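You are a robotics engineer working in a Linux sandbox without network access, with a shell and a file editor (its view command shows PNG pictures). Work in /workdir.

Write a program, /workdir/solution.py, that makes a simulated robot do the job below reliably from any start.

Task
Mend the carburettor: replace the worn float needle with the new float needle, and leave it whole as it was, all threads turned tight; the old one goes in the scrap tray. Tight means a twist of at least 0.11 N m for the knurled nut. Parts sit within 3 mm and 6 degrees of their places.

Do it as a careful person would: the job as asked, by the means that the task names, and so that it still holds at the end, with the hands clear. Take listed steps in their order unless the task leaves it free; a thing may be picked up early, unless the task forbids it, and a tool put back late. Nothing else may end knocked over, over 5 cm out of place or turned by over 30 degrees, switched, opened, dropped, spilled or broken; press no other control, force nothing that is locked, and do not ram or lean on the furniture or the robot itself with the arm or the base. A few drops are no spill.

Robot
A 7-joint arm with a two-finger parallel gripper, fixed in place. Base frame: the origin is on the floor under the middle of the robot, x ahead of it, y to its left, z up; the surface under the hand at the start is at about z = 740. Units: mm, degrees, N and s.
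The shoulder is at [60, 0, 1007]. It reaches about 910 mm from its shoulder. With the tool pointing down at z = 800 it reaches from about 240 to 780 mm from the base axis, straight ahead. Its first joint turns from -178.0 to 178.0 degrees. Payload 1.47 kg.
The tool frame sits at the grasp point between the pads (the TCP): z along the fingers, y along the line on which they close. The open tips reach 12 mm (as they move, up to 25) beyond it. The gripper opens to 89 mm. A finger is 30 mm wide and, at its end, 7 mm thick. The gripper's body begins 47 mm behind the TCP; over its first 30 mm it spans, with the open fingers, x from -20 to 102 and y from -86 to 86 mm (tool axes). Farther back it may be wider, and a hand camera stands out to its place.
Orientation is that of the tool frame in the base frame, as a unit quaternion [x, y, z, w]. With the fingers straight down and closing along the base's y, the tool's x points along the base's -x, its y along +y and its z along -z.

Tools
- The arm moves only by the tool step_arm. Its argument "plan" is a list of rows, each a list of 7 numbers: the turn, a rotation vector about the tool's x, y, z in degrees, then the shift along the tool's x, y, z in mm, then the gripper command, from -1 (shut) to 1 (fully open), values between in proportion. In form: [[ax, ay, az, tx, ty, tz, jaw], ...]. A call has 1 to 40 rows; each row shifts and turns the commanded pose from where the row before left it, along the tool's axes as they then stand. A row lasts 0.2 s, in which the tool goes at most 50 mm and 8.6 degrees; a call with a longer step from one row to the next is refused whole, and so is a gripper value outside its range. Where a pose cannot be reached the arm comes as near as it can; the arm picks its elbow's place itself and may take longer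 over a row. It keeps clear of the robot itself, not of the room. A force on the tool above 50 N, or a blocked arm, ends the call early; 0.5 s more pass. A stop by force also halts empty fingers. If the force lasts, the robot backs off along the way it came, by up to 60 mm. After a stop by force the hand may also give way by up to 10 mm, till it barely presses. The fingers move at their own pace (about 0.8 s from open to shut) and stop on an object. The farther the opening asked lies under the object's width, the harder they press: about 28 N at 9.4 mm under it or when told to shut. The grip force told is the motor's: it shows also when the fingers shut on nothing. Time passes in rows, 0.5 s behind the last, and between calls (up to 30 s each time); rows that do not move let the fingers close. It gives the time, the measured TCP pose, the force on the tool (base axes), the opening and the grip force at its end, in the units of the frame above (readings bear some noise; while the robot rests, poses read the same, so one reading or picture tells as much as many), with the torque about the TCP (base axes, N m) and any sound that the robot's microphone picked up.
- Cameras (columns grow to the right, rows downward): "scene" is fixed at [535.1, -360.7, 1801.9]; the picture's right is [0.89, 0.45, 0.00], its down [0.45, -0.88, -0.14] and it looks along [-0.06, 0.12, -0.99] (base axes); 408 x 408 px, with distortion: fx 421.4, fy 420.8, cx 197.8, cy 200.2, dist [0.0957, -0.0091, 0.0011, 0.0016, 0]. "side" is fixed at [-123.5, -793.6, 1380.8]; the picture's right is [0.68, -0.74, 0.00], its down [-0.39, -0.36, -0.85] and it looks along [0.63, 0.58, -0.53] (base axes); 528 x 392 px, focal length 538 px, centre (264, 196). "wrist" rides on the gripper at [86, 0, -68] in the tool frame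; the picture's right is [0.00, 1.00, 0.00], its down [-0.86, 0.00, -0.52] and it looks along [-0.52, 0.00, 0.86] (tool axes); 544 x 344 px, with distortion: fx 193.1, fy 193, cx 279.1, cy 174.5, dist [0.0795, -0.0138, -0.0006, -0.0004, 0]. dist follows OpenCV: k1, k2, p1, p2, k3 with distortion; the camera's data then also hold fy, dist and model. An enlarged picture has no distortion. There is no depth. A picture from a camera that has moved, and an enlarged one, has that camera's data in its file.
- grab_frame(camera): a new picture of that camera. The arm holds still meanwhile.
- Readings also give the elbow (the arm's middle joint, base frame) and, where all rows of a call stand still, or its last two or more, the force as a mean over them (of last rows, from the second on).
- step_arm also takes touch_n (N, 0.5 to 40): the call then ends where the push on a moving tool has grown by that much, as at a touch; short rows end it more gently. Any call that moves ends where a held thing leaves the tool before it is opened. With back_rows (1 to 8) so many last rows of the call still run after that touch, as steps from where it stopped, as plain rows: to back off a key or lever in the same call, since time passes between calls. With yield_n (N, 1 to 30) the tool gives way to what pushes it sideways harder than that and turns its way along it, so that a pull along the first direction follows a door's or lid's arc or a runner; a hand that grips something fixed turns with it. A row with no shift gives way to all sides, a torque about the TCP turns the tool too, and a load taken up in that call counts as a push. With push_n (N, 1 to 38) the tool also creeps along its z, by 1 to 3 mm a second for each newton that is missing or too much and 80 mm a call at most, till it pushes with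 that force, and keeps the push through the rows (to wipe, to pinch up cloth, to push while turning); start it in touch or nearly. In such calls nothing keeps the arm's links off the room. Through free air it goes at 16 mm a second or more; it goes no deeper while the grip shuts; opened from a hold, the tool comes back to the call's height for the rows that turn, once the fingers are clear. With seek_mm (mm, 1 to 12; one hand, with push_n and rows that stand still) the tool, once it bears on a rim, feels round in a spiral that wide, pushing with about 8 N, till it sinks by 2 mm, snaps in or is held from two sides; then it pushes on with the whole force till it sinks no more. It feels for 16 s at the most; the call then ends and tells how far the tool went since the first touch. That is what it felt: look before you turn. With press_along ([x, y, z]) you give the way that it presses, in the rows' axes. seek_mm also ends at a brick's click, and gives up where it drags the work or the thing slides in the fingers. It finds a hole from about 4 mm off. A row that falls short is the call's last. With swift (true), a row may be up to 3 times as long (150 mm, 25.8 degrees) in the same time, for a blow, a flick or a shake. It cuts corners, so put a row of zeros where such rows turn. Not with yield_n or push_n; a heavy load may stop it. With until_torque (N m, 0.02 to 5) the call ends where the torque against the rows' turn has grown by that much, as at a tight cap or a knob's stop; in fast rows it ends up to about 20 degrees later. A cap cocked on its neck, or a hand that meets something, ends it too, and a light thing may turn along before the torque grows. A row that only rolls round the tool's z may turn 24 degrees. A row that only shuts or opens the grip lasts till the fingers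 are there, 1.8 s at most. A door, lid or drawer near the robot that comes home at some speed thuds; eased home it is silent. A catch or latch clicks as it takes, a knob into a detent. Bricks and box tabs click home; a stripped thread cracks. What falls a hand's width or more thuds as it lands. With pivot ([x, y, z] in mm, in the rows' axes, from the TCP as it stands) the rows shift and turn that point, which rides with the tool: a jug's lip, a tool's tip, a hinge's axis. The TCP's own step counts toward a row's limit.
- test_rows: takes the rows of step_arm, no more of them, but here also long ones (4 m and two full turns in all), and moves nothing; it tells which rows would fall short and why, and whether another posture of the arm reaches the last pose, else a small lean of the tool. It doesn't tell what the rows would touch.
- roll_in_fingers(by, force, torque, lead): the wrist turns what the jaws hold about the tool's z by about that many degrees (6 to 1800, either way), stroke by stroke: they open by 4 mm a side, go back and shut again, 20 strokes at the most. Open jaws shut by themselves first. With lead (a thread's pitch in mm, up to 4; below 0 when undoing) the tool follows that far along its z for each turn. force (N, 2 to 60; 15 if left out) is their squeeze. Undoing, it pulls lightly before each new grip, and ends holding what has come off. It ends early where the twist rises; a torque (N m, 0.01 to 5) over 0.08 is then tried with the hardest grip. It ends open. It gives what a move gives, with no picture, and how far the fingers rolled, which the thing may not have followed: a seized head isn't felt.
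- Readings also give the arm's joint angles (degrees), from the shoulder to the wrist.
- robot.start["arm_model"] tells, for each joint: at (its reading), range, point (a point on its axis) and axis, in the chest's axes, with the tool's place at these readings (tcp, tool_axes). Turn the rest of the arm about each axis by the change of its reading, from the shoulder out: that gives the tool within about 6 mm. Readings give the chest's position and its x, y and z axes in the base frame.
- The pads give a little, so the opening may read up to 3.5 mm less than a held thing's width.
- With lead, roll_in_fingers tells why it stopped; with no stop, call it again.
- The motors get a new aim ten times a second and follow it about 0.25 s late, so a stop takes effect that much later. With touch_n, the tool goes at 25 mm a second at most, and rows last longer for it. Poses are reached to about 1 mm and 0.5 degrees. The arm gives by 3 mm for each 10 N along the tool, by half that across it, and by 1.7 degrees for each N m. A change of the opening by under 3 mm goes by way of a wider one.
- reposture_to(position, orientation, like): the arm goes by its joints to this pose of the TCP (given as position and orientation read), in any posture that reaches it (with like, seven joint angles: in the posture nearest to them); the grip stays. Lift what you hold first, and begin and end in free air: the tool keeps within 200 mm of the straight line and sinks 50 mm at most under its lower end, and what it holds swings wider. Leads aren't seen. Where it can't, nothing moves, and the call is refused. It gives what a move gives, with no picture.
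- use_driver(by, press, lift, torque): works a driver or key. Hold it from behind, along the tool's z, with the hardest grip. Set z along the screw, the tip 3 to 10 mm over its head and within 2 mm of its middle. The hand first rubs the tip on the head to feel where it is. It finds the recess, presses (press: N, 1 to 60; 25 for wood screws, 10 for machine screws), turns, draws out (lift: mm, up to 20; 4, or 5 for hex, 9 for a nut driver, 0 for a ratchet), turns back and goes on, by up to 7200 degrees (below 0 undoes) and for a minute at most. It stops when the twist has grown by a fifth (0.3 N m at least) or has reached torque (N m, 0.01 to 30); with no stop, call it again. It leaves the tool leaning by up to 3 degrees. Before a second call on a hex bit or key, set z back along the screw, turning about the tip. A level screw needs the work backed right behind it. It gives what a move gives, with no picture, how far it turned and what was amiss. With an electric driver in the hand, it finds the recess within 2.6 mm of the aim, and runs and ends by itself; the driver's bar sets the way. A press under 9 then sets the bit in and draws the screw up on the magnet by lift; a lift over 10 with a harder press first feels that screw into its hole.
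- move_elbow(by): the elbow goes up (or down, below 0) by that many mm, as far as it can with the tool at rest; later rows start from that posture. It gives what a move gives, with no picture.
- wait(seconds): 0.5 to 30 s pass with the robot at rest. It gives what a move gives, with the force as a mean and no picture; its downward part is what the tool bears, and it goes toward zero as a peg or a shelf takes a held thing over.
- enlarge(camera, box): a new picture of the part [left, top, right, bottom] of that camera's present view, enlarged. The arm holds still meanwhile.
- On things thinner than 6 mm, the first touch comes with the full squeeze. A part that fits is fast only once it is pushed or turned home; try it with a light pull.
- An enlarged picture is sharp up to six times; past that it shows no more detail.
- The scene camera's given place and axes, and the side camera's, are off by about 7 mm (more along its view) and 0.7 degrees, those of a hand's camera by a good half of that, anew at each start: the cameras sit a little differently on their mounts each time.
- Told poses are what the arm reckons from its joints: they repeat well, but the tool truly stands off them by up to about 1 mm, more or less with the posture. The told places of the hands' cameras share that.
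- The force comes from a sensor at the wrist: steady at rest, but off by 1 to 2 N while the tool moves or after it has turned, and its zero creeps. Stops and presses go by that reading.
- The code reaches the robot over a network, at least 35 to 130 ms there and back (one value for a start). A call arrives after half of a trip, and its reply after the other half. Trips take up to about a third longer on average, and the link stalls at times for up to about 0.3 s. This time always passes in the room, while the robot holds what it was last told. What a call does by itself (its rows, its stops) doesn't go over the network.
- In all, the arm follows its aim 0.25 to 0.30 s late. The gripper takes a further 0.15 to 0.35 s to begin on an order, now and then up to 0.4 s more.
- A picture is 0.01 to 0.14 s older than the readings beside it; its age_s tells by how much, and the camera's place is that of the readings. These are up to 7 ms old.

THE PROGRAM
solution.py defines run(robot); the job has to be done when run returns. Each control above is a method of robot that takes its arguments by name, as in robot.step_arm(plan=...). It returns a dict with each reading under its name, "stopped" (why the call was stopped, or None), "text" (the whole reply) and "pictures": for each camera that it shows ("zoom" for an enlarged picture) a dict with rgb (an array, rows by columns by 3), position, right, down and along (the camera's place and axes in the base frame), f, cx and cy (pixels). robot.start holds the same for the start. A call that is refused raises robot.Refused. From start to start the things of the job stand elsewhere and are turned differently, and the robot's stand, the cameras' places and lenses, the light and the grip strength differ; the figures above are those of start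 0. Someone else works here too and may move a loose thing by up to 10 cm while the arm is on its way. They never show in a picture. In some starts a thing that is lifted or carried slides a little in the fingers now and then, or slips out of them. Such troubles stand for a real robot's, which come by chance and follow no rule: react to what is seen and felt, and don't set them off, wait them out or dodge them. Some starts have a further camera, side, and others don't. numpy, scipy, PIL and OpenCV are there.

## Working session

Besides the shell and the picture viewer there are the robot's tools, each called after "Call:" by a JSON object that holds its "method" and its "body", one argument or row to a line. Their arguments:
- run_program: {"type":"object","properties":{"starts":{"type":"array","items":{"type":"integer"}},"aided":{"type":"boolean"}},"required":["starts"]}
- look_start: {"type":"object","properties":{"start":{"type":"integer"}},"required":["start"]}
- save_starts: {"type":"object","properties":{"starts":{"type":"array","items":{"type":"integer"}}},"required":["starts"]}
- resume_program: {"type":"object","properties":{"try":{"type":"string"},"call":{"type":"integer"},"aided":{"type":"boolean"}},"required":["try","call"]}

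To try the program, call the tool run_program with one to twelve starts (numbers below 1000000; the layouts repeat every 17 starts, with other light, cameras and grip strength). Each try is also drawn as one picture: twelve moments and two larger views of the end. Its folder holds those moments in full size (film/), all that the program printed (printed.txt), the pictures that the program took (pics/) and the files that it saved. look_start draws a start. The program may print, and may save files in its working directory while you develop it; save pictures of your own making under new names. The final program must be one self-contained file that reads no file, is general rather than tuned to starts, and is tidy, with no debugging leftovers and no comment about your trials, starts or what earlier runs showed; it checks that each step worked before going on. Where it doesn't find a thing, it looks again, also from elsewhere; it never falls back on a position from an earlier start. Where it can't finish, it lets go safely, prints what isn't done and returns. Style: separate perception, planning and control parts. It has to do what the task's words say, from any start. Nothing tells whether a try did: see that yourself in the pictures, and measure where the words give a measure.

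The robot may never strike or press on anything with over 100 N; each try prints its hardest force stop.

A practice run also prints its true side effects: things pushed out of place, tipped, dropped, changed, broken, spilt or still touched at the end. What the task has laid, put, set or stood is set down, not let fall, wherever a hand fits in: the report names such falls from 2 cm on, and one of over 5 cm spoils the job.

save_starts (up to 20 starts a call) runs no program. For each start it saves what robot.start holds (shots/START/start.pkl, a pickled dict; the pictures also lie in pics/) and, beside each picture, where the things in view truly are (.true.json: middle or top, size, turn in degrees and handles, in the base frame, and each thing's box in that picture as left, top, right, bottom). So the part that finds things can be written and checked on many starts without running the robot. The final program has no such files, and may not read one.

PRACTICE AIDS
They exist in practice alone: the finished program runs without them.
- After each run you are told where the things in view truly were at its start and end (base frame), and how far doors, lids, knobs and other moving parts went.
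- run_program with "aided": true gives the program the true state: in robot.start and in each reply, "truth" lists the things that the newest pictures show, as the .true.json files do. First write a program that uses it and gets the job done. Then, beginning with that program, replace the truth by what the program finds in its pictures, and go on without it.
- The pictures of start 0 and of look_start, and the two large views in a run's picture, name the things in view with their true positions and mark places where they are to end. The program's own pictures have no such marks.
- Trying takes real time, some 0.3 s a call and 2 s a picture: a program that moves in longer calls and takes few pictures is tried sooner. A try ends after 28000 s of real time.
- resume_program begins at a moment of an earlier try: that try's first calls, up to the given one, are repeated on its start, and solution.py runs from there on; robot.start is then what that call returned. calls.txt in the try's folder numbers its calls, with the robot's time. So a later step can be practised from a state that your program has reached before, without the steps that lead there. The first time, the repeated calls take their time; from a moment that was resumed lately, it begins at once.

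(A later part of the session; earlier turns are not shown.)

View /workdir/runs/058_start305/film.png

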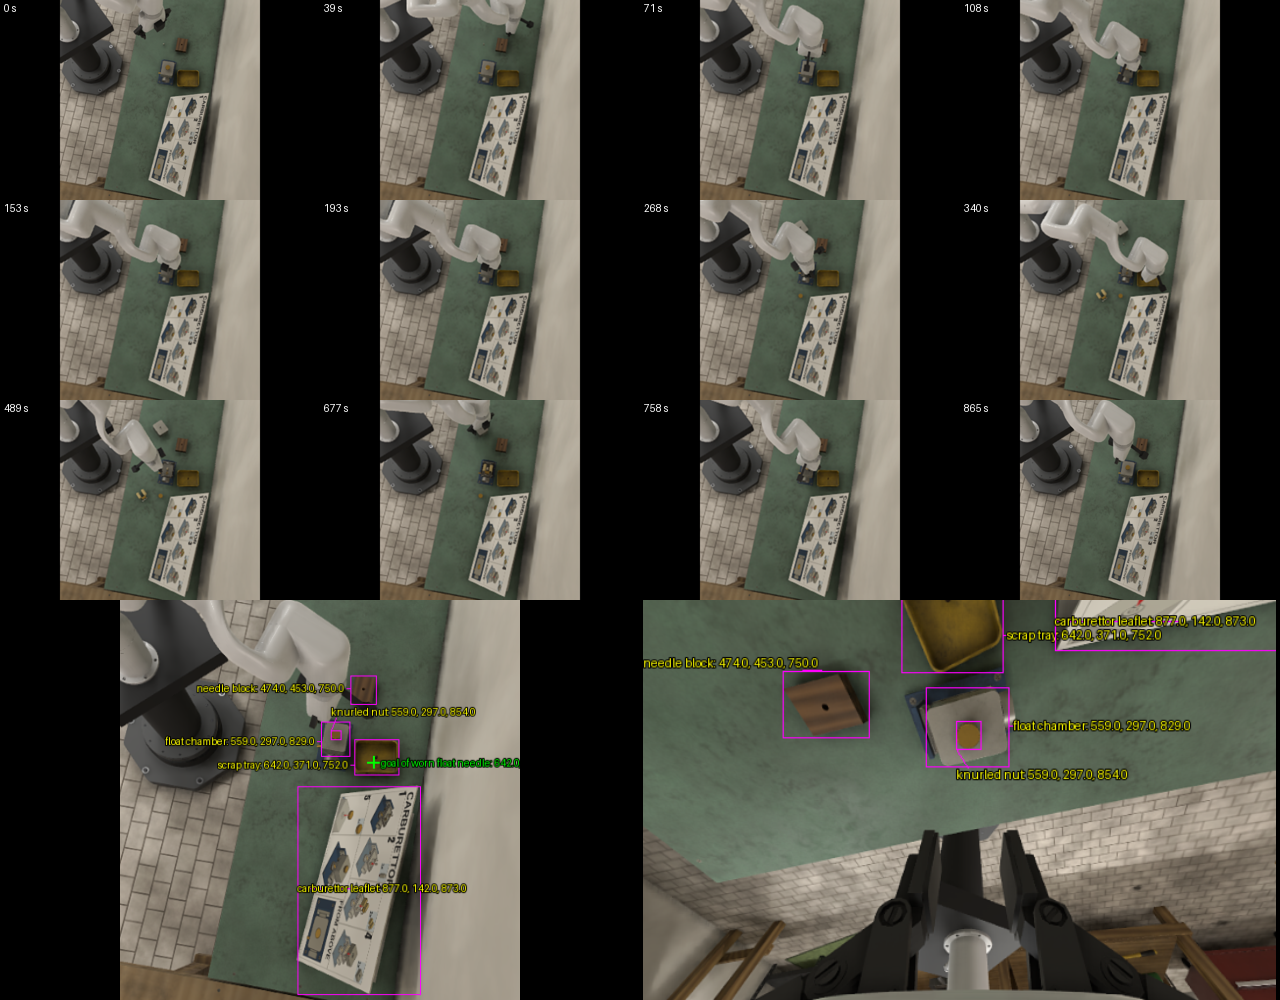

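```bash
cd /workdir && for s in 297 298 299 300 301 302 303 304 305 306 307 308; do echo "== $s"; cat runs/058_start$s/printed.txt; done; ls runs/058_start305 runs/058_start305/film; ls runs/058_start305/pics | wc -l
```

```text
== 297
== 298
== 299
== 300
Trying again: the arm stopped: stopped in row 7: the held thing left the tool; the commanded pose is now the measured one.
== 301
== 302
Trying again: the arm stopped: stopped in row 11: the held thing left the tool; the commanded pose is now the measured one.
Trying again: the arm stopped: stopped in row 17: the held thing left the tool; the commanded pose is now the measured one.
== 303
== 304
== 305
Trying again: the arm stopped: stopped in row 15: the held thing left the tool; the commanded pose is now the measured one.
== 306
== 307
== 308
runs/058_start305:
calls.txt
film
film.png
pics
printed.txt
solution.py

runs/058_start305/film:
00_0s.png
01_39s.png
02_71s.png
03_108s.png
04_153s.png
05_193s.png
06_268s.png
07_340s.png
08_489s.png
09_677s.png
10_758s.png
11_865s.png
250
```

```bash
cd /workdir && ls runs/058_start305/pics | grep png | tail -130 | tr '\n' ' '; echo; grep -n "" runs/058_start305/calls.txt | sed -n '150,260p' | cut -c1-150; python3 -c "
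from PIL import Image
for n in ['11_865s']:
    im=Image.open('runs/058_start305/film/'+n+'.png'); print(im.size)
"
```

```text
000_scene.png 000_side.png 000_wrist.png 005_wrist.png 006_zoom.png 009_zoom.png 011_zoom.png 013_zoom.png 015_wrist.png 016_zoom.png 017_wrist.png 018_zoom.png 020_zoom.png 022_zoom.png 023_zoom.png 024_zoom.png 025_zoom.png 027_zoom.png 028_zoom.png 029_zoom.png 030_zoom.png 039_zoom.png 041_zoom.png 044_zoom.png 046_zoom.png 049_zoom.png 051_zoom.png 054_zoom.png 140_zoom.png 147_zoom.png 149_zoom.png 152_zoom.png 154_zoom.png 163_zoom.png 170_zoom.png 172_zoom.png 175_zoom.png 177_zoom.png 185_zoom.png 192_zoom.png 194_zoom.png 196_wrist.png 197_zoom.png 198_zoom.png 201_zoom.png 203_zoom.png 217_wrist.png 218_zoom.png 219_zoom.png 221_zoom.png 224_zoom.png 226_zoom.png 228_zoom.png 239_zoom.png 241_zoom.png 243_zoom.png 245_zoom.png 248_wrist.png 249_zoom.png 250_zoom.png 252_zoom.png 253_zoom.png 254_zoom.png 255_zoom.png 257_zoom.png 258_zoom.png 259_zoom.png 260_zoom.png 262_zoom.png 266_zoom.png 269_zoom.png 271_zoom.png 273_zoom.png 278_zoom.png 281_zoom.png 283_zoom.png 285_zoom.png 287_zoom.png 289_zoom.png 295_zoom.png 297_zoom.png 299_zoom.png 301_zoom.png 304_zoom.png 306_zoom.png 308_zoom.png 310_zoom.png 312_zoom.png 314_zoom.png 316_zoom.png 321_wrist.png 322_zoom.png 323_zoom.png 325_zoom.png 326_zoom.png 327_zoom.png 328_zoom.png 330_zoom.png 331_zoom.png 332_zoom.png 333_zoom.png 335_zoom.png 337_zoom.png 340_zoom.png 343_zoom.png 345_zoom.png 347_zoom.png 354_zoom.png 363_zoom.png 365_zoom.png 367_zoom.png 369_zoom.png 377_zoom.png 384_zoom.png 386_zoom.png 388_zoom.png 390_zoom.png 398_zoom.png 405_zoom.png 407_zoom.png 409_zoom.png 411_zoom.png 420_zoom.png 488_zoom.png 490_zoom.png 
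150:150 285.1 s step_arm
151:151 288.4 s step_arm
152:152 288.5 s enlarge
153:153 291.1 s step_arm
154:154 293.1 s step_arm
155:155 295.0 s step_arm
156:156 296.2 s step_arm
157:157 298.5 s step_arm
158:158 298.6 s enlarge
159:159 302.3 s step_arm
160:160 302.4 s enlarge
161:161 311.1 s step_arm
162:162 311.1 s grab_frame
163:163 311.9 s enlarge
164:164 312.1 s enlarge
165:165 316.0 s step_arm
166:166 316.1 s enlarge
167:167 320.0 s step_arm
168:168 320.1 s enlarge
169:169 321.9 s step_arm
170:170 324.4 s step_arm
171:171 326.8 s step_arm
172:172 328.6 s step_arm
173:173 330.0 s step_arm
174:174 331.8 s step_arm
175:175 340.4 s step_arm
176:176 342.8 s step_arm
177:177 344.4 s step_arm
178:178 345.8 s step_arm
179:179 347.1 s step_arm
180:180 351.2 s step_arm
181:181 351.2 s grab_frame
182:182 351.9 s enlarge
183:183 352.1 s enlarge
184:184 356.0 s step_arm
185:185 356.1 s enlarge
186:186 360.0 s step_arm
187:187 360.1 s enlarge
188:188 364.1 s step_arm
189:189 364.2 s enlarge
190:190 367.9 s step_arm
191:191 368.0 s enlarge
192:192 369.6 s step_arm
193:193 373.9 s step_arm
194:194 376.7 s step_arm
195:195 378.1 s step_arm
196:196 380.0 s step_arm
197:197 383.8 s step_arm
198:198 385.2 s step_arm
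199:199 386.5 s step_arm
200:200 389.1 s step_arm
201:201 389.2 s enlarge
202:202 392.9 s step_arm
203:203 393.0 s enlarge
204:204 395.4 s step_arm
205:205 395.4 s enlarge
206:206 399.4 s step_arm
207:207 399.4 s enlarge
208:208 405.8 s step_arm
209:209 405.9 s grab_frame
210:210 406.5 s enlarge
211:211 406.7 s enlarge
212:212 408.6 s step_arm
213:213 408.6 s enlarge
214:214 408.7 s enlarge
215:215 408.8 s enlarge
216:216 408.9 s enlarge
217:217 410.6 s step_arm
218:218 410.6 s enlarge
219:219 410.7 s enlarge
220:220 410.8 s enlarge
221:221 410.9 s enlarge
222:222 420.7 s step_arm
223:223 420.8 s enlarge
224:224 424.5 s step_arm
225:225 425.4 s move_elbow
226:226 426.4 s move_elbow
227:227 426.5 s enlarge
228:228 433.4 s step_arm
229:229 433.7 s enlarge
230:230 442.5 s step_arm
231:231 442.6 s enlarge
232:232 447.9 s step_arm
233:233 447.9 s enlarge
234:234 455.4 s step_arm
235:235 456.5 s move_elbow
236:236 457.5 s move_elbow
237:237 457.5 s enlarge
238:238 461.2 s step_arm
239:239 462.4 s move_elbow
240:240 462.5 s enlarge
241:241 466.4 s step_arm
242:242 466.5 s enlarge
243:243 468.7 s step_arm
244:244 468.8 s enlarge
245:245 472.7 s step_arm
246:246 472.8 s enlarge
247:247 480.3 s step_arm
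248:248 480.4 s enlarge
249:249 489.2 s step_arm
250:250 491.5 s step_arm
251:251 492.4 s move_elbow
252:252 493.4 s move_elbow
253:253 493.4 s enlarge
254:254 502.5 s step_arm
255:255 502.6 s enlarge
256:256 505.7 s step_arm
257:257 505.8 s enlarge
258:258 510.1 s step_arm
259:259 510.2 s enlarge
260:260 516.7 s step_arm
(640, 400)
```

```bash
cd /workdir && python3 -c "
from PIL import Image, ImageDraw
d='runs/058_start305/pics/'
names=['217_wrist','218_zoom','219_zoom','221_zoom','224_zoom','226_zoom','228_zoom','239_zoom','241_zoom','243_zoom','245_zoom','248_wrist','249_zoom','250_zoom','321_wrist']
W=Image.new('RGB',(5*300,3*250+330))
for i,n in enumerate(names):
    im=Image.open(d+n+'.png').convert('RGB'); im.thumbnail((300,250)); W.paste(im,((i%5)*300,(i//5)*250)); ImageDraw.Draw(W).text(((i%5)*300+3,(i//5)*250+3),n,fill='yellow')
im=Image.open('runs/058_start305/film/11_865s.png').convert('RGB')
W.paste(im.crop((330,120,430,200)).resize((412,330),Image.LANCZOS),(0,750))
im=Image.open('runs/058_start305/film/06_268s.png').convert('RGB')
W.paste(im.crop((330,120,430,200)).resize((412,330),Image.LANCZOS),(420,750))
W.save('/tmp/v.png')
"
```

```text
(no output)
```

View /tmp/v.png

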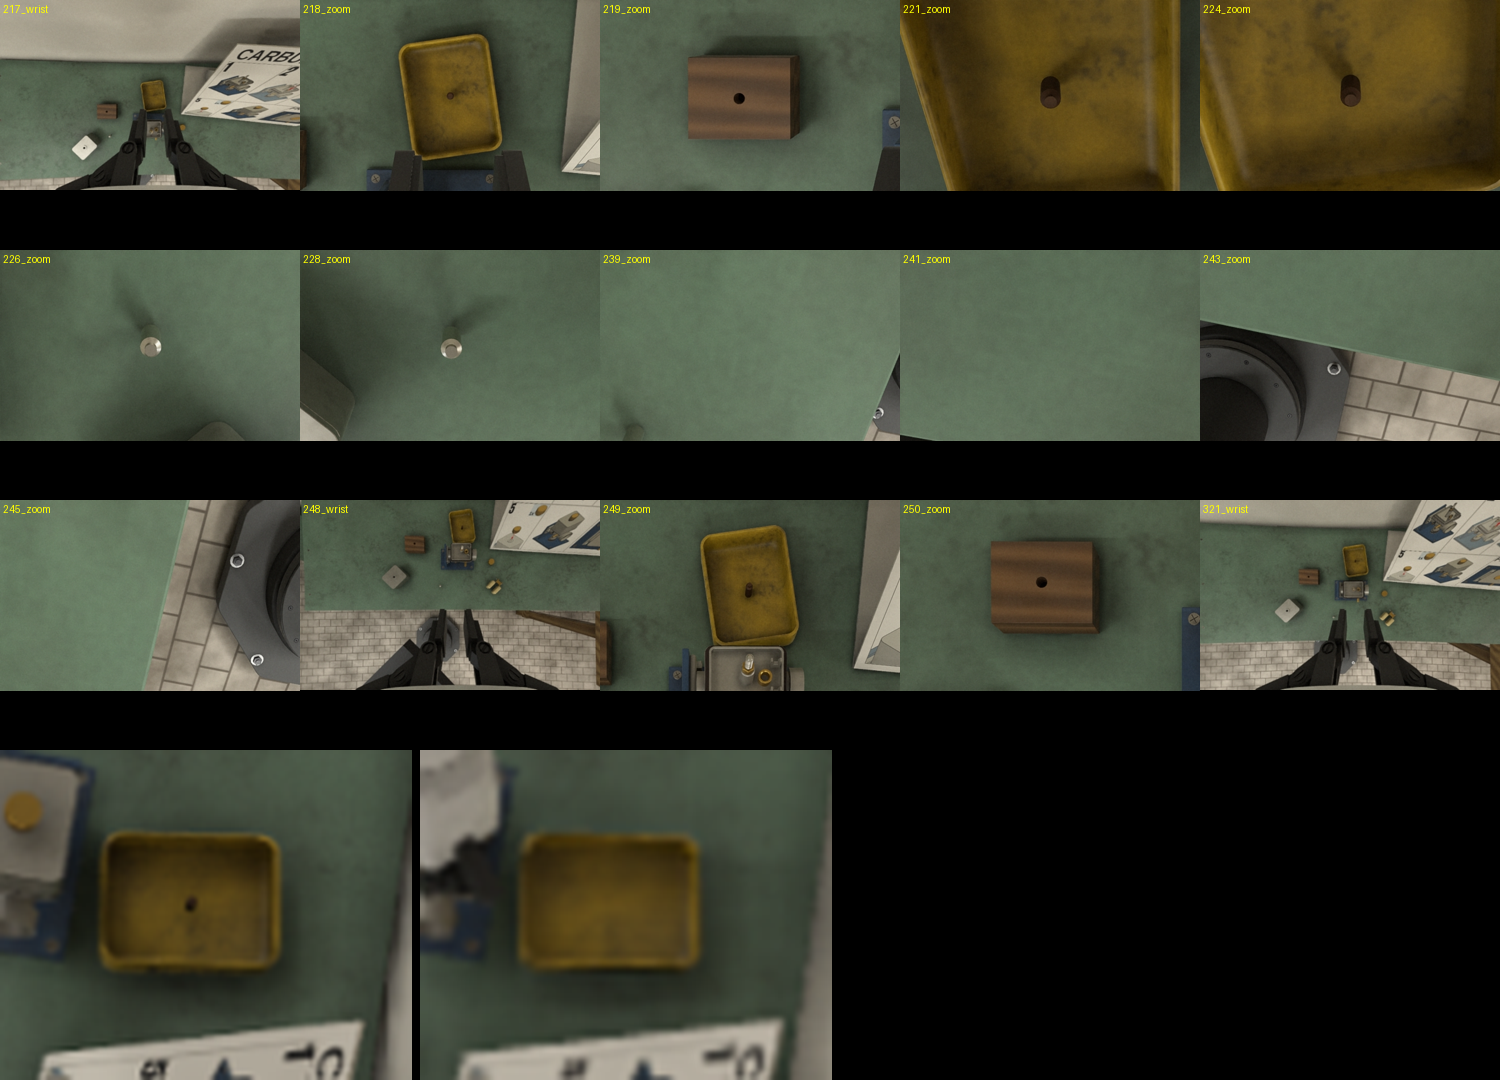

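```bash
cd /workdir && sed -n 1,420p solution.py
```

```text
"""Replace the worn float needle of the carburettor.

In order: geometry, what is known about the parts, perception, planning, control, and the job itself.
Lengths are in mm and angles in degrees; a pose is a 4 x 4 matrix.
"""
from collections import namedtuple
from contextlib import suppress
from dataclasses import dataclass, replace
from functools import cached_property, lru_cache, partial
from itertools import chain, islice, product

import cv2
import numpy as np
from scipy.spatial import ConvexHull
from scipy.spatial.transform import Rotation


class Trouble(Exception):
    """A step could not be done."""


class Mishap(Trouble):
    """Something went wrong that a fresh look and another try may mend."""


# ======================================================================================================
# Geometry
# ======================================================================================================

def wrap(angle, period=360.0):
    return (angle + period / 2) % period - period / 2


def rigid(rotation=np.eye(3), position=(0, 0, 0)):
    pose = np.eye(4)
    pose[:3, :3] = rotation
    pose[:3, 3] = position
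    return pose


def shift(x=0.0, y=0.0, z=0.0):
    return rigid(position=(x, y, z))


def turn(axis, angle):
    return rigid(Rotation.from_euler(axis, angle, degrees=True).as_matrix())


def upright(position, yaw=0.0):
    return shift(*position) @ turn("z", yaw)


def inverse(pose):
    return rigid(pose[:3, :3].T, -pose[:3, :3].T @ pose[:3, 3])


def carry(pose, points):
    return np.asarray(points, float) @ pose[:3, :3].T + pose[:3, 3]


def place_of(pose):
    return pose[:3, 3].copy()


def bearing(vector):
    return float(np.degrees(np.arctan2(vector[1], vector[0])))


def yaw_of(pose):
    return bearing(pose[:3, 0])


def is_upright(pose):
    return pose[2, 2] > 0.9


def angle_between(one, other):
    return float(np.degrees(Rotation.from_matrix(one[:3, :3].T @ other[:3, :3]).magnitude()))


def distance(one, other):
    return float(np.linalg.norm(one[:3, 3] - other[:3, 3]))


def between(one, other, share):
    """The pose that lies this share of the way from one to the other."""
    step = inverse(one) @ other
    twist = Rotation.from_matrix(step[:3, :3]).as_rotvec()
    return one @ rigid(Rotation.from_rotvec(share * twist).as_matrix(), share * step[:3, 3])


def hand_pose(position, yaw, tilt=0.0, roll=0.0):
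    """The tool pointing down, its camera side toward `yaw`.  Tilt raises the camera, roll raises one finger."""
    return upright(position, yaw) @ turn("x", 180 + roll) @ turn("y", tilt)


def hand_angles(pose):
    """The hand's yaw, tilt and roll."""
    tilt, roll = np.degrees([np.arctan2(pose[2, 0], -pose[2, 2]), -np.arcsin(pose[2, 1])])
    return np.array([wrap(bearing(pose[:3, 1]) + 90), tilt, roll])


def box(x, y, z):
    """Corners of a box, from its range along each axis."""
    return np.array(list(product(x, y, z)), float)


def walls(x, y, z):
    """Four boxes round the origin, from their inner and outer distances along x and y."""
    return [wall * (side, side, 1) for wall in (box(x, (-y[1], y[1]), z), box((-x[1], x[1]), y, z)) for side in (-1, 1)]


def rounded(x, y, z, radius, count=6):
    """Corners of a box whose upright edges are rounded."""
    points = []
    for quarter, (cx, cy) in enumerate([(x[1], y[1]), (x[0], y[1]), (x[0], y[0]), (x[1], y[0])]):
        middle = np.radians(90 * quarter + 45)
        centre = np.array([cx, cy]) - radius * np.sign([np.cos(middle), np.sin(middle)])
        for angle in np.radians(90 * quarter + np.linspace(0, 90, count)):
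            points += [[*(centre + radius * np.array([np.cos(angle), np.sin(angle)])), h] for h in z]
    return np.array(points)


def lathed(*profile, at=(0, 0), count=32):
    """Corners of an upright round solid, from pairs of radius and height."""
    angles = np.linspace(0, 2 * np.pi, count, endpoint=False)
    return np.array([[at[0] + r * np.cos(a), at[1] + r * np.sin(a), h] for r, h in profile for a in angles])


def skin(corners, spacing):
    """Points spread over the faces of the box round these corners."""
    low, high = corners.min(0), corners.max(0)
    axes = [np.linspace(a, b, max(2, int(np.ceil((b - a) / spacing)) + 1)) for a, b in zip(low, high)]
    grid = np.stack(np.meshgrid(*axes), -1).reshape(-1, 3)
    return grid[(np.isclose(grid, low) | np.isclose(grid, high)).any(1)]


def pebble(x, y, z, radius):
    """Corners of a box with all its edges rounded."""
    rings = []
    for angle in np.radians([0, 30, 60, 90]):
        inset, rise = radius * (1 - np.cos(angle)), radius * (1 - np.sin(angle))
        rings.append(rounded((x[0] + inset, x[1] - inset), (y[0] + inset, y[1] - inset),
                             (z[0] + rise, z[1] - rise), radius - inset, 4))
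    return np.vstack(rings)


# ======================================================================================================
# The parts and the hand
# ======================================================================================================
# Each thing has its origin under its middle.  The carburettor's lies on the bench under the stud, with
# x toward its mouth; chamber and float have the same axes when they are fitted.

BENCH = 740.0
SHOULDER = np.array([60.0, 0.0, 1007.0])
FULL_OPENING = 89.0
UPRIGHT = np.eye(4)


def tip_reach(opening):
    """How far the finger tips reach beyond the TCP: they swing on 55 mm links."""
    return float(np.sqrt(55.0 ** 2 - (opening / 2 - 9.0) ** 2) - 30.0)


# What the cameras look for: convex solids and flat marks, each with a cue and a material.  A cue weighs
# the logarithms of red, green and blue so that the sum is higher inside the outline than outside; ANY
# takes every edge.  A material's tint is the logarithm of red and of blue over green, less the bench's.
WARM, RED, BLUE = (5, 0, -5), (12, -12, 0), (-5, 0, 5)
DARK, LIGHT, ANY = (-1.5, -1.5, -1.5), (1.5, 1.5, 1.5), (0, 0, 0)
BENCH_TINT = (-0.15, -0.22)
TINTS = dict(bench=(0, 0), blue=(-0.02, 0.33), grey=(0.2, 0.06), cream=(0.27, -0.19), brass=(0.39, -0.64),
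             brown=(0.46, -0.18), red=(0.9, 0.1))
Solid = namedtuple("Solid", "corners cue material facing", defaults=(None, 0))


def mark(corners, cue, facing=1, material=None):
    """A flat outline that shows only from above (facing 1) or only from below (-1)."""
    return Solid(corners, cue, material, facing)


def moved(pose, solids):
    return [solid._replace(corners=carry(pose, solid.corners)) for solid in solids]


def mirrored(solids):
    return solids + [solid._replace(corners=solid.corners * (1, -1, 1)) for solid in solids]


def against(ground, solids):
    """The solids as they show before a ground: where a colour gives no cue there, any edge has to do."""
    def stands_out(solid):
        return ground == "bench" or solid.material == "red" or ground == "grey" and solid.cue == WARM

    return [solid if solid.cue is None or stands_out(solid) else
            solid._replace(cue=ANY, material=None if solid.material == ground else solid.material) for solid in solids]


def finger_shape(opening, cue=None):
    half, tip = opening / 2, tip_reach(opening)

    def slab(width, inner, outer, start, end, radius):
        flat = rounded((-width, width), (tip - start, tip - end), (half + inner, half + outer), radius, 4)
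        return flat[:, [0, 2, 1]]

    return mirrored([Solid(slab(14.5, 0, 2.5, 33, 1.4, 2.2), cue), Solid(slab(16, 2, 6.9, 35, 0.7, 2.7), cue),
                     Solid(slab(8, 6, 13.9, 45, 10.7, 1), cue), Solid(slab(17, -2, 30, 70, 29, 1), None)])


def needle_shape(cue, body, tip):
    return [Solid(lathed((0.9, 0), (2.7, 2.8)), cue, tip),
            Solid(lathed((2.7, 2.8), (3.5, 4.4), (3.5, 16.8), (2.0, 17.7)), cue, body),
            Solid(lathed((2.0, 17.7), (2.0, 20.1)), cue, body)]


NUT_SHAPE = [Solid(lathed((10.7, 4.2), (10.7, 13.2), (10.2, 14)), WARM, "brass"),
             Solid(lathed((8.3, 0), (8.3, 4.2)), WARM, "brass"),
             mark(lathed((10.2, 14)), ANY), mark(lathed((3, 0)), DARK, -1)]
CHAMBER_TOP = [mark(rounded((-35, 35), (-29, 29), (33.1,), 7), ANY, material="grey")]
CHAMBER_SHAPE = [Solid(rounded((-35, 35), (-29, 29), (0, 33.1), 7), ANY, "grey"), *CHAMBER_TOP,
                 mark(lathed((7.5, 35)), ANY), mark(rounded((-33, 33), (-27, 27), (0,), 5.5), DARK, -1)]
FLOAT_SHAPE = mirrored([Solid(pebble((-24.7, 9), (8.1, 22.5), (0.2, 23.8), 4.3), WARM, "cream"),
                        Solid(box((6.4, 26.3), (8.1, 10), (20.6, 22.7)), WARM, "brass"),
                        Solid(box((24.3, 26.3), (8.1, 10), (8.3, 22.7)), WARM)]) + [
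    Solid(box((10.9, 21.3), (-9, 9), (21.1, 22.1)), WARM, "brass"),
    Solid(lathed((1.2, -16), (1.2, 16), at=(25.3, 8.3), count=12)[:, [0, 2, 1]], LIGHT)]
NEW_NEEDLE_SHAPE = needle_shape(RED, "grey", "red") + [mark(lathed((3.5, 16.8)), LIGHT), mark(lathed((2, 20.1)), ANY)]
WORN_NEEDLE_SHAPE = needle_shape(RED, "brown", "brown")
BODY_SHAPE = [Solid(box((-74.5, 54.7), (-40, 40), (0, 6)), BLUE, "blue"),
              Solid(box((-55.3, -50.3), (-30, 30), (5, 66)), BLUE),
              Solid(box((-50, 52), (-18, 18), (32, 68)), None, "grey"),
              Solid(rounded((-37, 37), (-31, 31), (66, 72), 7), None)]
CARB_SHAPE = BODY_SHAPE + moved(shift(z=72), CHAMBER_TOP) + moved(shift(z=107), NUT_SHAPE)

# How the hand may hold a part.  A grip has the hand's pose in the part's frame, the openings when shut and
# open, and a rank, lowest first.  A pinch is a line of the part along which the fingers can close, and the
# points of its sides that they can take.
Grip = namedtuple("Grip", "frame width gap rank", defaults=(0,))
Pinch = namedtuple("Pinch", "axis width points")


@dataclass(eq=False)
class Thing:
    name: str
    bulk: list                  # convex solids that the hand keeps clear of
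    shape: list = ()
    period: float = 180.0       # a turn about its z by this much leaves it the same; 0 if it is round
    tumbles: tuple = ()         # turns from upright after which it can also rest
    lean: float = 18.0          # how far it may lean when it is let go
    grips: tuple = ()           # for taking it off the carburettor and fitting it
    pinches: tuple = ()         # for any other move
    home: np.ndarray = None     # its place on the carburettor
    berth: tuple = (-140, -20)  # about where it is laid by: along the bench from the carburettor, far from the edge
    draw: float = 30.0          # how far it rises to come clear of that place
    posts: float = 0.0          # how high over the bench the open fingers land there
    lid: tuple = None           # a plain patch of its top: half length and width, the radius of a boss in it, height
    ledge: tuple = None         # height and material of its top, on which a loose part can lie

    @cached_property
    def corners(self):
        return np.vstack(self.bulk)

    @cached_property
    def middle(self):
        return (self.corners.min(0) + self.corners.max(0)) / 2

    @cached_property
    def radius(self):
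        return float(np.linalg.norm(self.corners - self.middle, axis=1).max())

    def resting(self, attitude):
        """Its pose on a point of a level surface when it is turned like this."""
        spin = rigid(attitude[:3, :3])
        return shift(*-carry(spin, self.middle)[:2], -carry(spin, self.corners)[:, 2].min()) @ spin

    @cached_property
    def rests(self):
        return [UPRIGHT] + [self.resting(tumble) for tumble in self.tumbles]

    def leanings(self, rest):
        """A rest, then poses on an edge from which the part settles into that rest."""
        leans = product("xy", (self.lean, -self.lean)) if self.lean else ()
        return [rest] + [self.resting(turn(axis, angle) @ rest) for axis, angle in leans]

    def twins(self, pose, step=15):
        """The poses that cannot be told from this one; a round thing's lie `step` apart."""
        return [pose @ turn("z", angle) for angle in np.arange(0, 360, self.period or step)]


def from_above(position, yaws, width, gap, rank=0, tilt=0):
    return [Grip(hand_pose(position, yaw, tilt), width, gap, rank) for yaw in yaws]


X, Y, Z = np.eye(3)
ON_SIDE, ON_END, ON_HEAD = turn("x", 90), turn("y", 90), turn("y", 180)

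NUT = Thing("nut", [lathed((11, 0), (11, 14), count=12)], NUT_SHAPE, 0, (ON_END, ON_HEAD),
            grips=from_above((0, 0, 27), [0], 22, 34), home=shift(z=107), berth=(-20, 90), draw=20, lid=(4, 4, 0, 14),
            pinches=[Pinch(Y, 22, [(0, 0, 9), (0, 0, 6)]), Pinch(Z, 14, [(0, 0, 7)])])
CHAMBER = Thing("chamber", [box((-35, 35), (-29, 29), (0, 33.1)), lathed((7.5, 33), (7.5, 35), count=8)],
                CHAMBER_SHAPE, 180, (ON_SIDE, ON_END, ON_HEAD),
                grips=from_above((0, 0, 29), [0, 180], 58, 74) + from_above((0, 0, 26), [90, -90], 70, 84, 1),
                home=shift(z=72), draw=60, lid=(30, 24, 13, 33.1), ledge=(33.1, "grey"),
                pinches=[Pinch(Y, 58, [(0, 0, z) for z in (17, 26, 8)]),
                         Pinch(X, 70, [(0, 0, z) for z in (17, 26, 8)])])
FLOAT = Thing("float", [box((-24.7, 26.5), (-22.5, 22.5), (0, 24))], FLOAT_SHAPE, 360,
              (ON_SIDE, turn("x", -90), ON_END, turn("y", -90), ON_HEAD),
              grips=from_above((-6, 0, 33), [0, 180], 45, 57), home=shift(z=72), berth=(-30, -70), draw=60,
              pinches=[Pinch(Y, 45, [(x, 0, 12) for x in (-7, 2, -17)]),
                       Pinch(X, 51, [(0.8, 0, 15)]), Pinch(Z, 24, [(-8, y, 12) for y in (-16, 16)])])
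NEW_NEEDLE = Thing("new needle", [lathed((3.5, 0), (3.5, 20), count=12)], NEW_NEEDLE_SHAPE, 0, (ON_END,), 0,
                   grips=[*from_above((8, 0, 36.5), [0], 7, 20), *from_above((8, 0, 36.5), [180], 7, 20, 1),
                          *from_above((6.5, 0, 36.5), [180], 7, 20, 2, tilt=-7)],
                   home=shift(16.1, 0, 72), posts=84,
                   pinches=[Pinch(Y, 7, [(0, 0, z) for z in (14, 10, 6)]), Pinch(Z, 20, [(0, 0, 10)])])
WORN_NEEDLE = replace(NEW_NEEDLE, name="worn needle", shape=WORN_NEEDLE_SHAPE)
NEEDLES = (NEW_NEEDLE, WORN_NEEDLE)

CARB = Thing("carburettor", [box((-75, 55), (-40, 40), (0, 6)), box((-56, -40), (-31, 31), (0, 67)),
                             box((-45, 52), (-19, 19), (30, 69)), box((-13, 13), (-13, 13), (0, 32)),
                             box((11, 21), (-43, 0), (51, 62)), box((-23, -13), (-31, 0), (44, 54)),
                             box((-38, 38), (-32, 32), (64, 72)), *walls((30.5, 37), (24.5, 31), (72, 77.5)),
                             lathed((5.5, 72), (5.5, 101), (3, 114), count=8),
                             lathed((5.8, 72), (5.8, 80), at=(16.1, 0), count=8),
                             box((21, 30), (11, 14), (72, 84)), box((21, 30), (-14, -11), (72, 84))],
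             CARB_SHAPE, 360, ledge=(72, "grey"))
PLATES = [Thing("strip of the foot plate", [box((-x, x), (-y, y), (0, 6))], home=shift(*middle), ledge=(6, "blue"))
          for middle, x, y in (((0, -27), 55, 13), ((0, 27), 55, 13), ((-65, 0), 10, 40))]
BLOCK = Thing("needle block", [box((-35, 35), (-28, 28), (0, 20))],
              [Solid(box((-35, 35), (-28, 28), (0, 20)), RED, "brown")], ledge=(20, "brown"))
TRAY = Thing("scrap tray", [*walls((47, 55), (35, 43), (0, 25)), box((-50, 50), (-38, 38), (0, 4))],
             [Solid(rounded((-55, 55), (-42.5, 42.5), (25,), 13), WARM, "brass")], ledge=(4, "brass"))
LEAFLET = Thing("leaflet", [np.array([[x, y, z] for x in (-210, 210) for y, z in ((-97, 0), (97, 0), (0, 266))])])
WALL = Thing("wall", [box((-2000, 2000), (0, 300), (0, 1500))])


# ======================================================================================================
# Perception
# ======================================================================================================

def bench_tint(tints):
    """The bench's tint near each pixel.  The light shifts it, mostly between warm and cool, and unevenly."""
    sample = tints[::4, ::4].astype(float)
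    cast = np.broadcast_to(BENCH_TINT, sample.shape)
    for radius, window, inertia in ((0.15, 273, 0.02), (0.12, 273, 0.02), (0.09, 273, 0.02), (0.09, 41, 0.1),
                                    (0.07, 41, 0.1)):
        near = np.linalg.norm((sample - cast) @ [[1, 0.5], [1, -0.5]], axis=2, keepdims=True) < radius
        means = cv2.blur(np.dstack([near * sample, near]), (window, window))
        cast = (means[..., :2] + inertia * cast) / (means[..., 2:] + inertia)
    return cv2.resize(cast, tints.shape[1::-1])


class View:
    """One picture, with the pose of the camera that took it."""

    def __init__(self, picture, pose=None):
        axes = np.column_stack([picture["right"], picture["down"], picture["along"]])
        self.pose = rigid(axes, picture["position"]) if pose is None else pose
        self.rgb = np.asarray(picture["rgb"])
        self.size = np.array(self.rgb.shape[1::-1])
        self.focal = np.array([picture["f"], picture.get("fy", picture["f"])])
        self.centre = np.array([picture["cx"], picture["cy"]]) - 0.5
        self.dist = np.array(picture.get("dist", np.zeros(5)), float)
        self.hand, self.opening = None, None

    def project(self, points):
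        local = (np.asarray(points, float) - self.pose[:3, 3]) @ self.pose[:3, :3]
        depth = np.maximum(local[..., 2], 1e-3)
        x, y = np.clip(local[..., 0] / depth, -2, 2), np.clip(local[..., 1] / depth, -1.5, 1.5)
        k1, k2, p1, p2, _ = self.dist
        r2 = x * x + y * y
        radial = 1 + k1 * r2 + k2 * r2 * r2
        return self.centre + self.focal * np.stack([x * radial + 2 * p1 * x * y + p2 * (r2 + 2 * x * x),
                                                    y * radial + 2 * p2 * x * y + p1 * (r2 + 2 * y * y)], -1)

    def shows(self, pixels, border=0):
        return ((pixels >= border) & (pixels <= self.size - 1 - border)).all(-1)

    def lookup(self, image, pixels):
        """The image's values at these pixels."""
        at = np.clip(np.rint(pixels).astype(int), 0, self.size - 1)
        return image[at[..., 1], at[..., 0]]

    def mask(self, outlines, grow=0):
        """The pixels inside the convex hulls of these sets of pixels."""
        image = np.zeros(self.size[::-1], np.uint8)
        for pixels in outlines:
            cv2.fillConvexPoly(image, cv2.convexHull(np.rint(8 * pixels).astype(np.int32)), 1, shift=3)
        return cv2.dilate(image, np.ones((2 * grow + 1,) * 2, np.uint8)) > 0

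    @cached_property
    def logs(self):
        """Logarithms of the colours: light and shade add the same to all three."""
        return np.log(cv2.GaussianBlur(self.rgb.astype(np.float32), (0, 0), 0.7) + 6)

    @cached_property
    def materials(self):
        """For each pixel, how much its tint looks like each material's."""
        tints = self.logs[..., ::2] - self.logs[..., 1:2]
        gaps = np.linalg.norm((tints - bench_tint(tints))[:, :, None] - np.array(list(TINTS.values())), axis=3)
        weights = np.exp(-gaps / 0.03) + 1e-30
        return (weights / weights.sum(2, keepdims=True)).astype(np.float32)

    @cached_property
    def hidden(self):
        """The pixels that the hand's own fingers cover."""
        if self.hand is None:
            return self.mask([])
        outlines = [self.project(carry(self.hand, solid.corners)) for solid in finger_shape(self.opening)]
        return self.mask(outlines, 3)

    def cover(self, solids):
        """Leaves out the pixels behind these sets of corners."""
        self.hidden = self.hidden | self.mask(map(self.project, solids))

    def pixels_per_mm(self, point):
        return self.focal[0] / max((point - self.pose[:3, 3]) @ self.pose[:3, 2], 1.0)


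class Eyes:
    """Takes pictures, and knows how the hand camera truly sits on the hand."""
```

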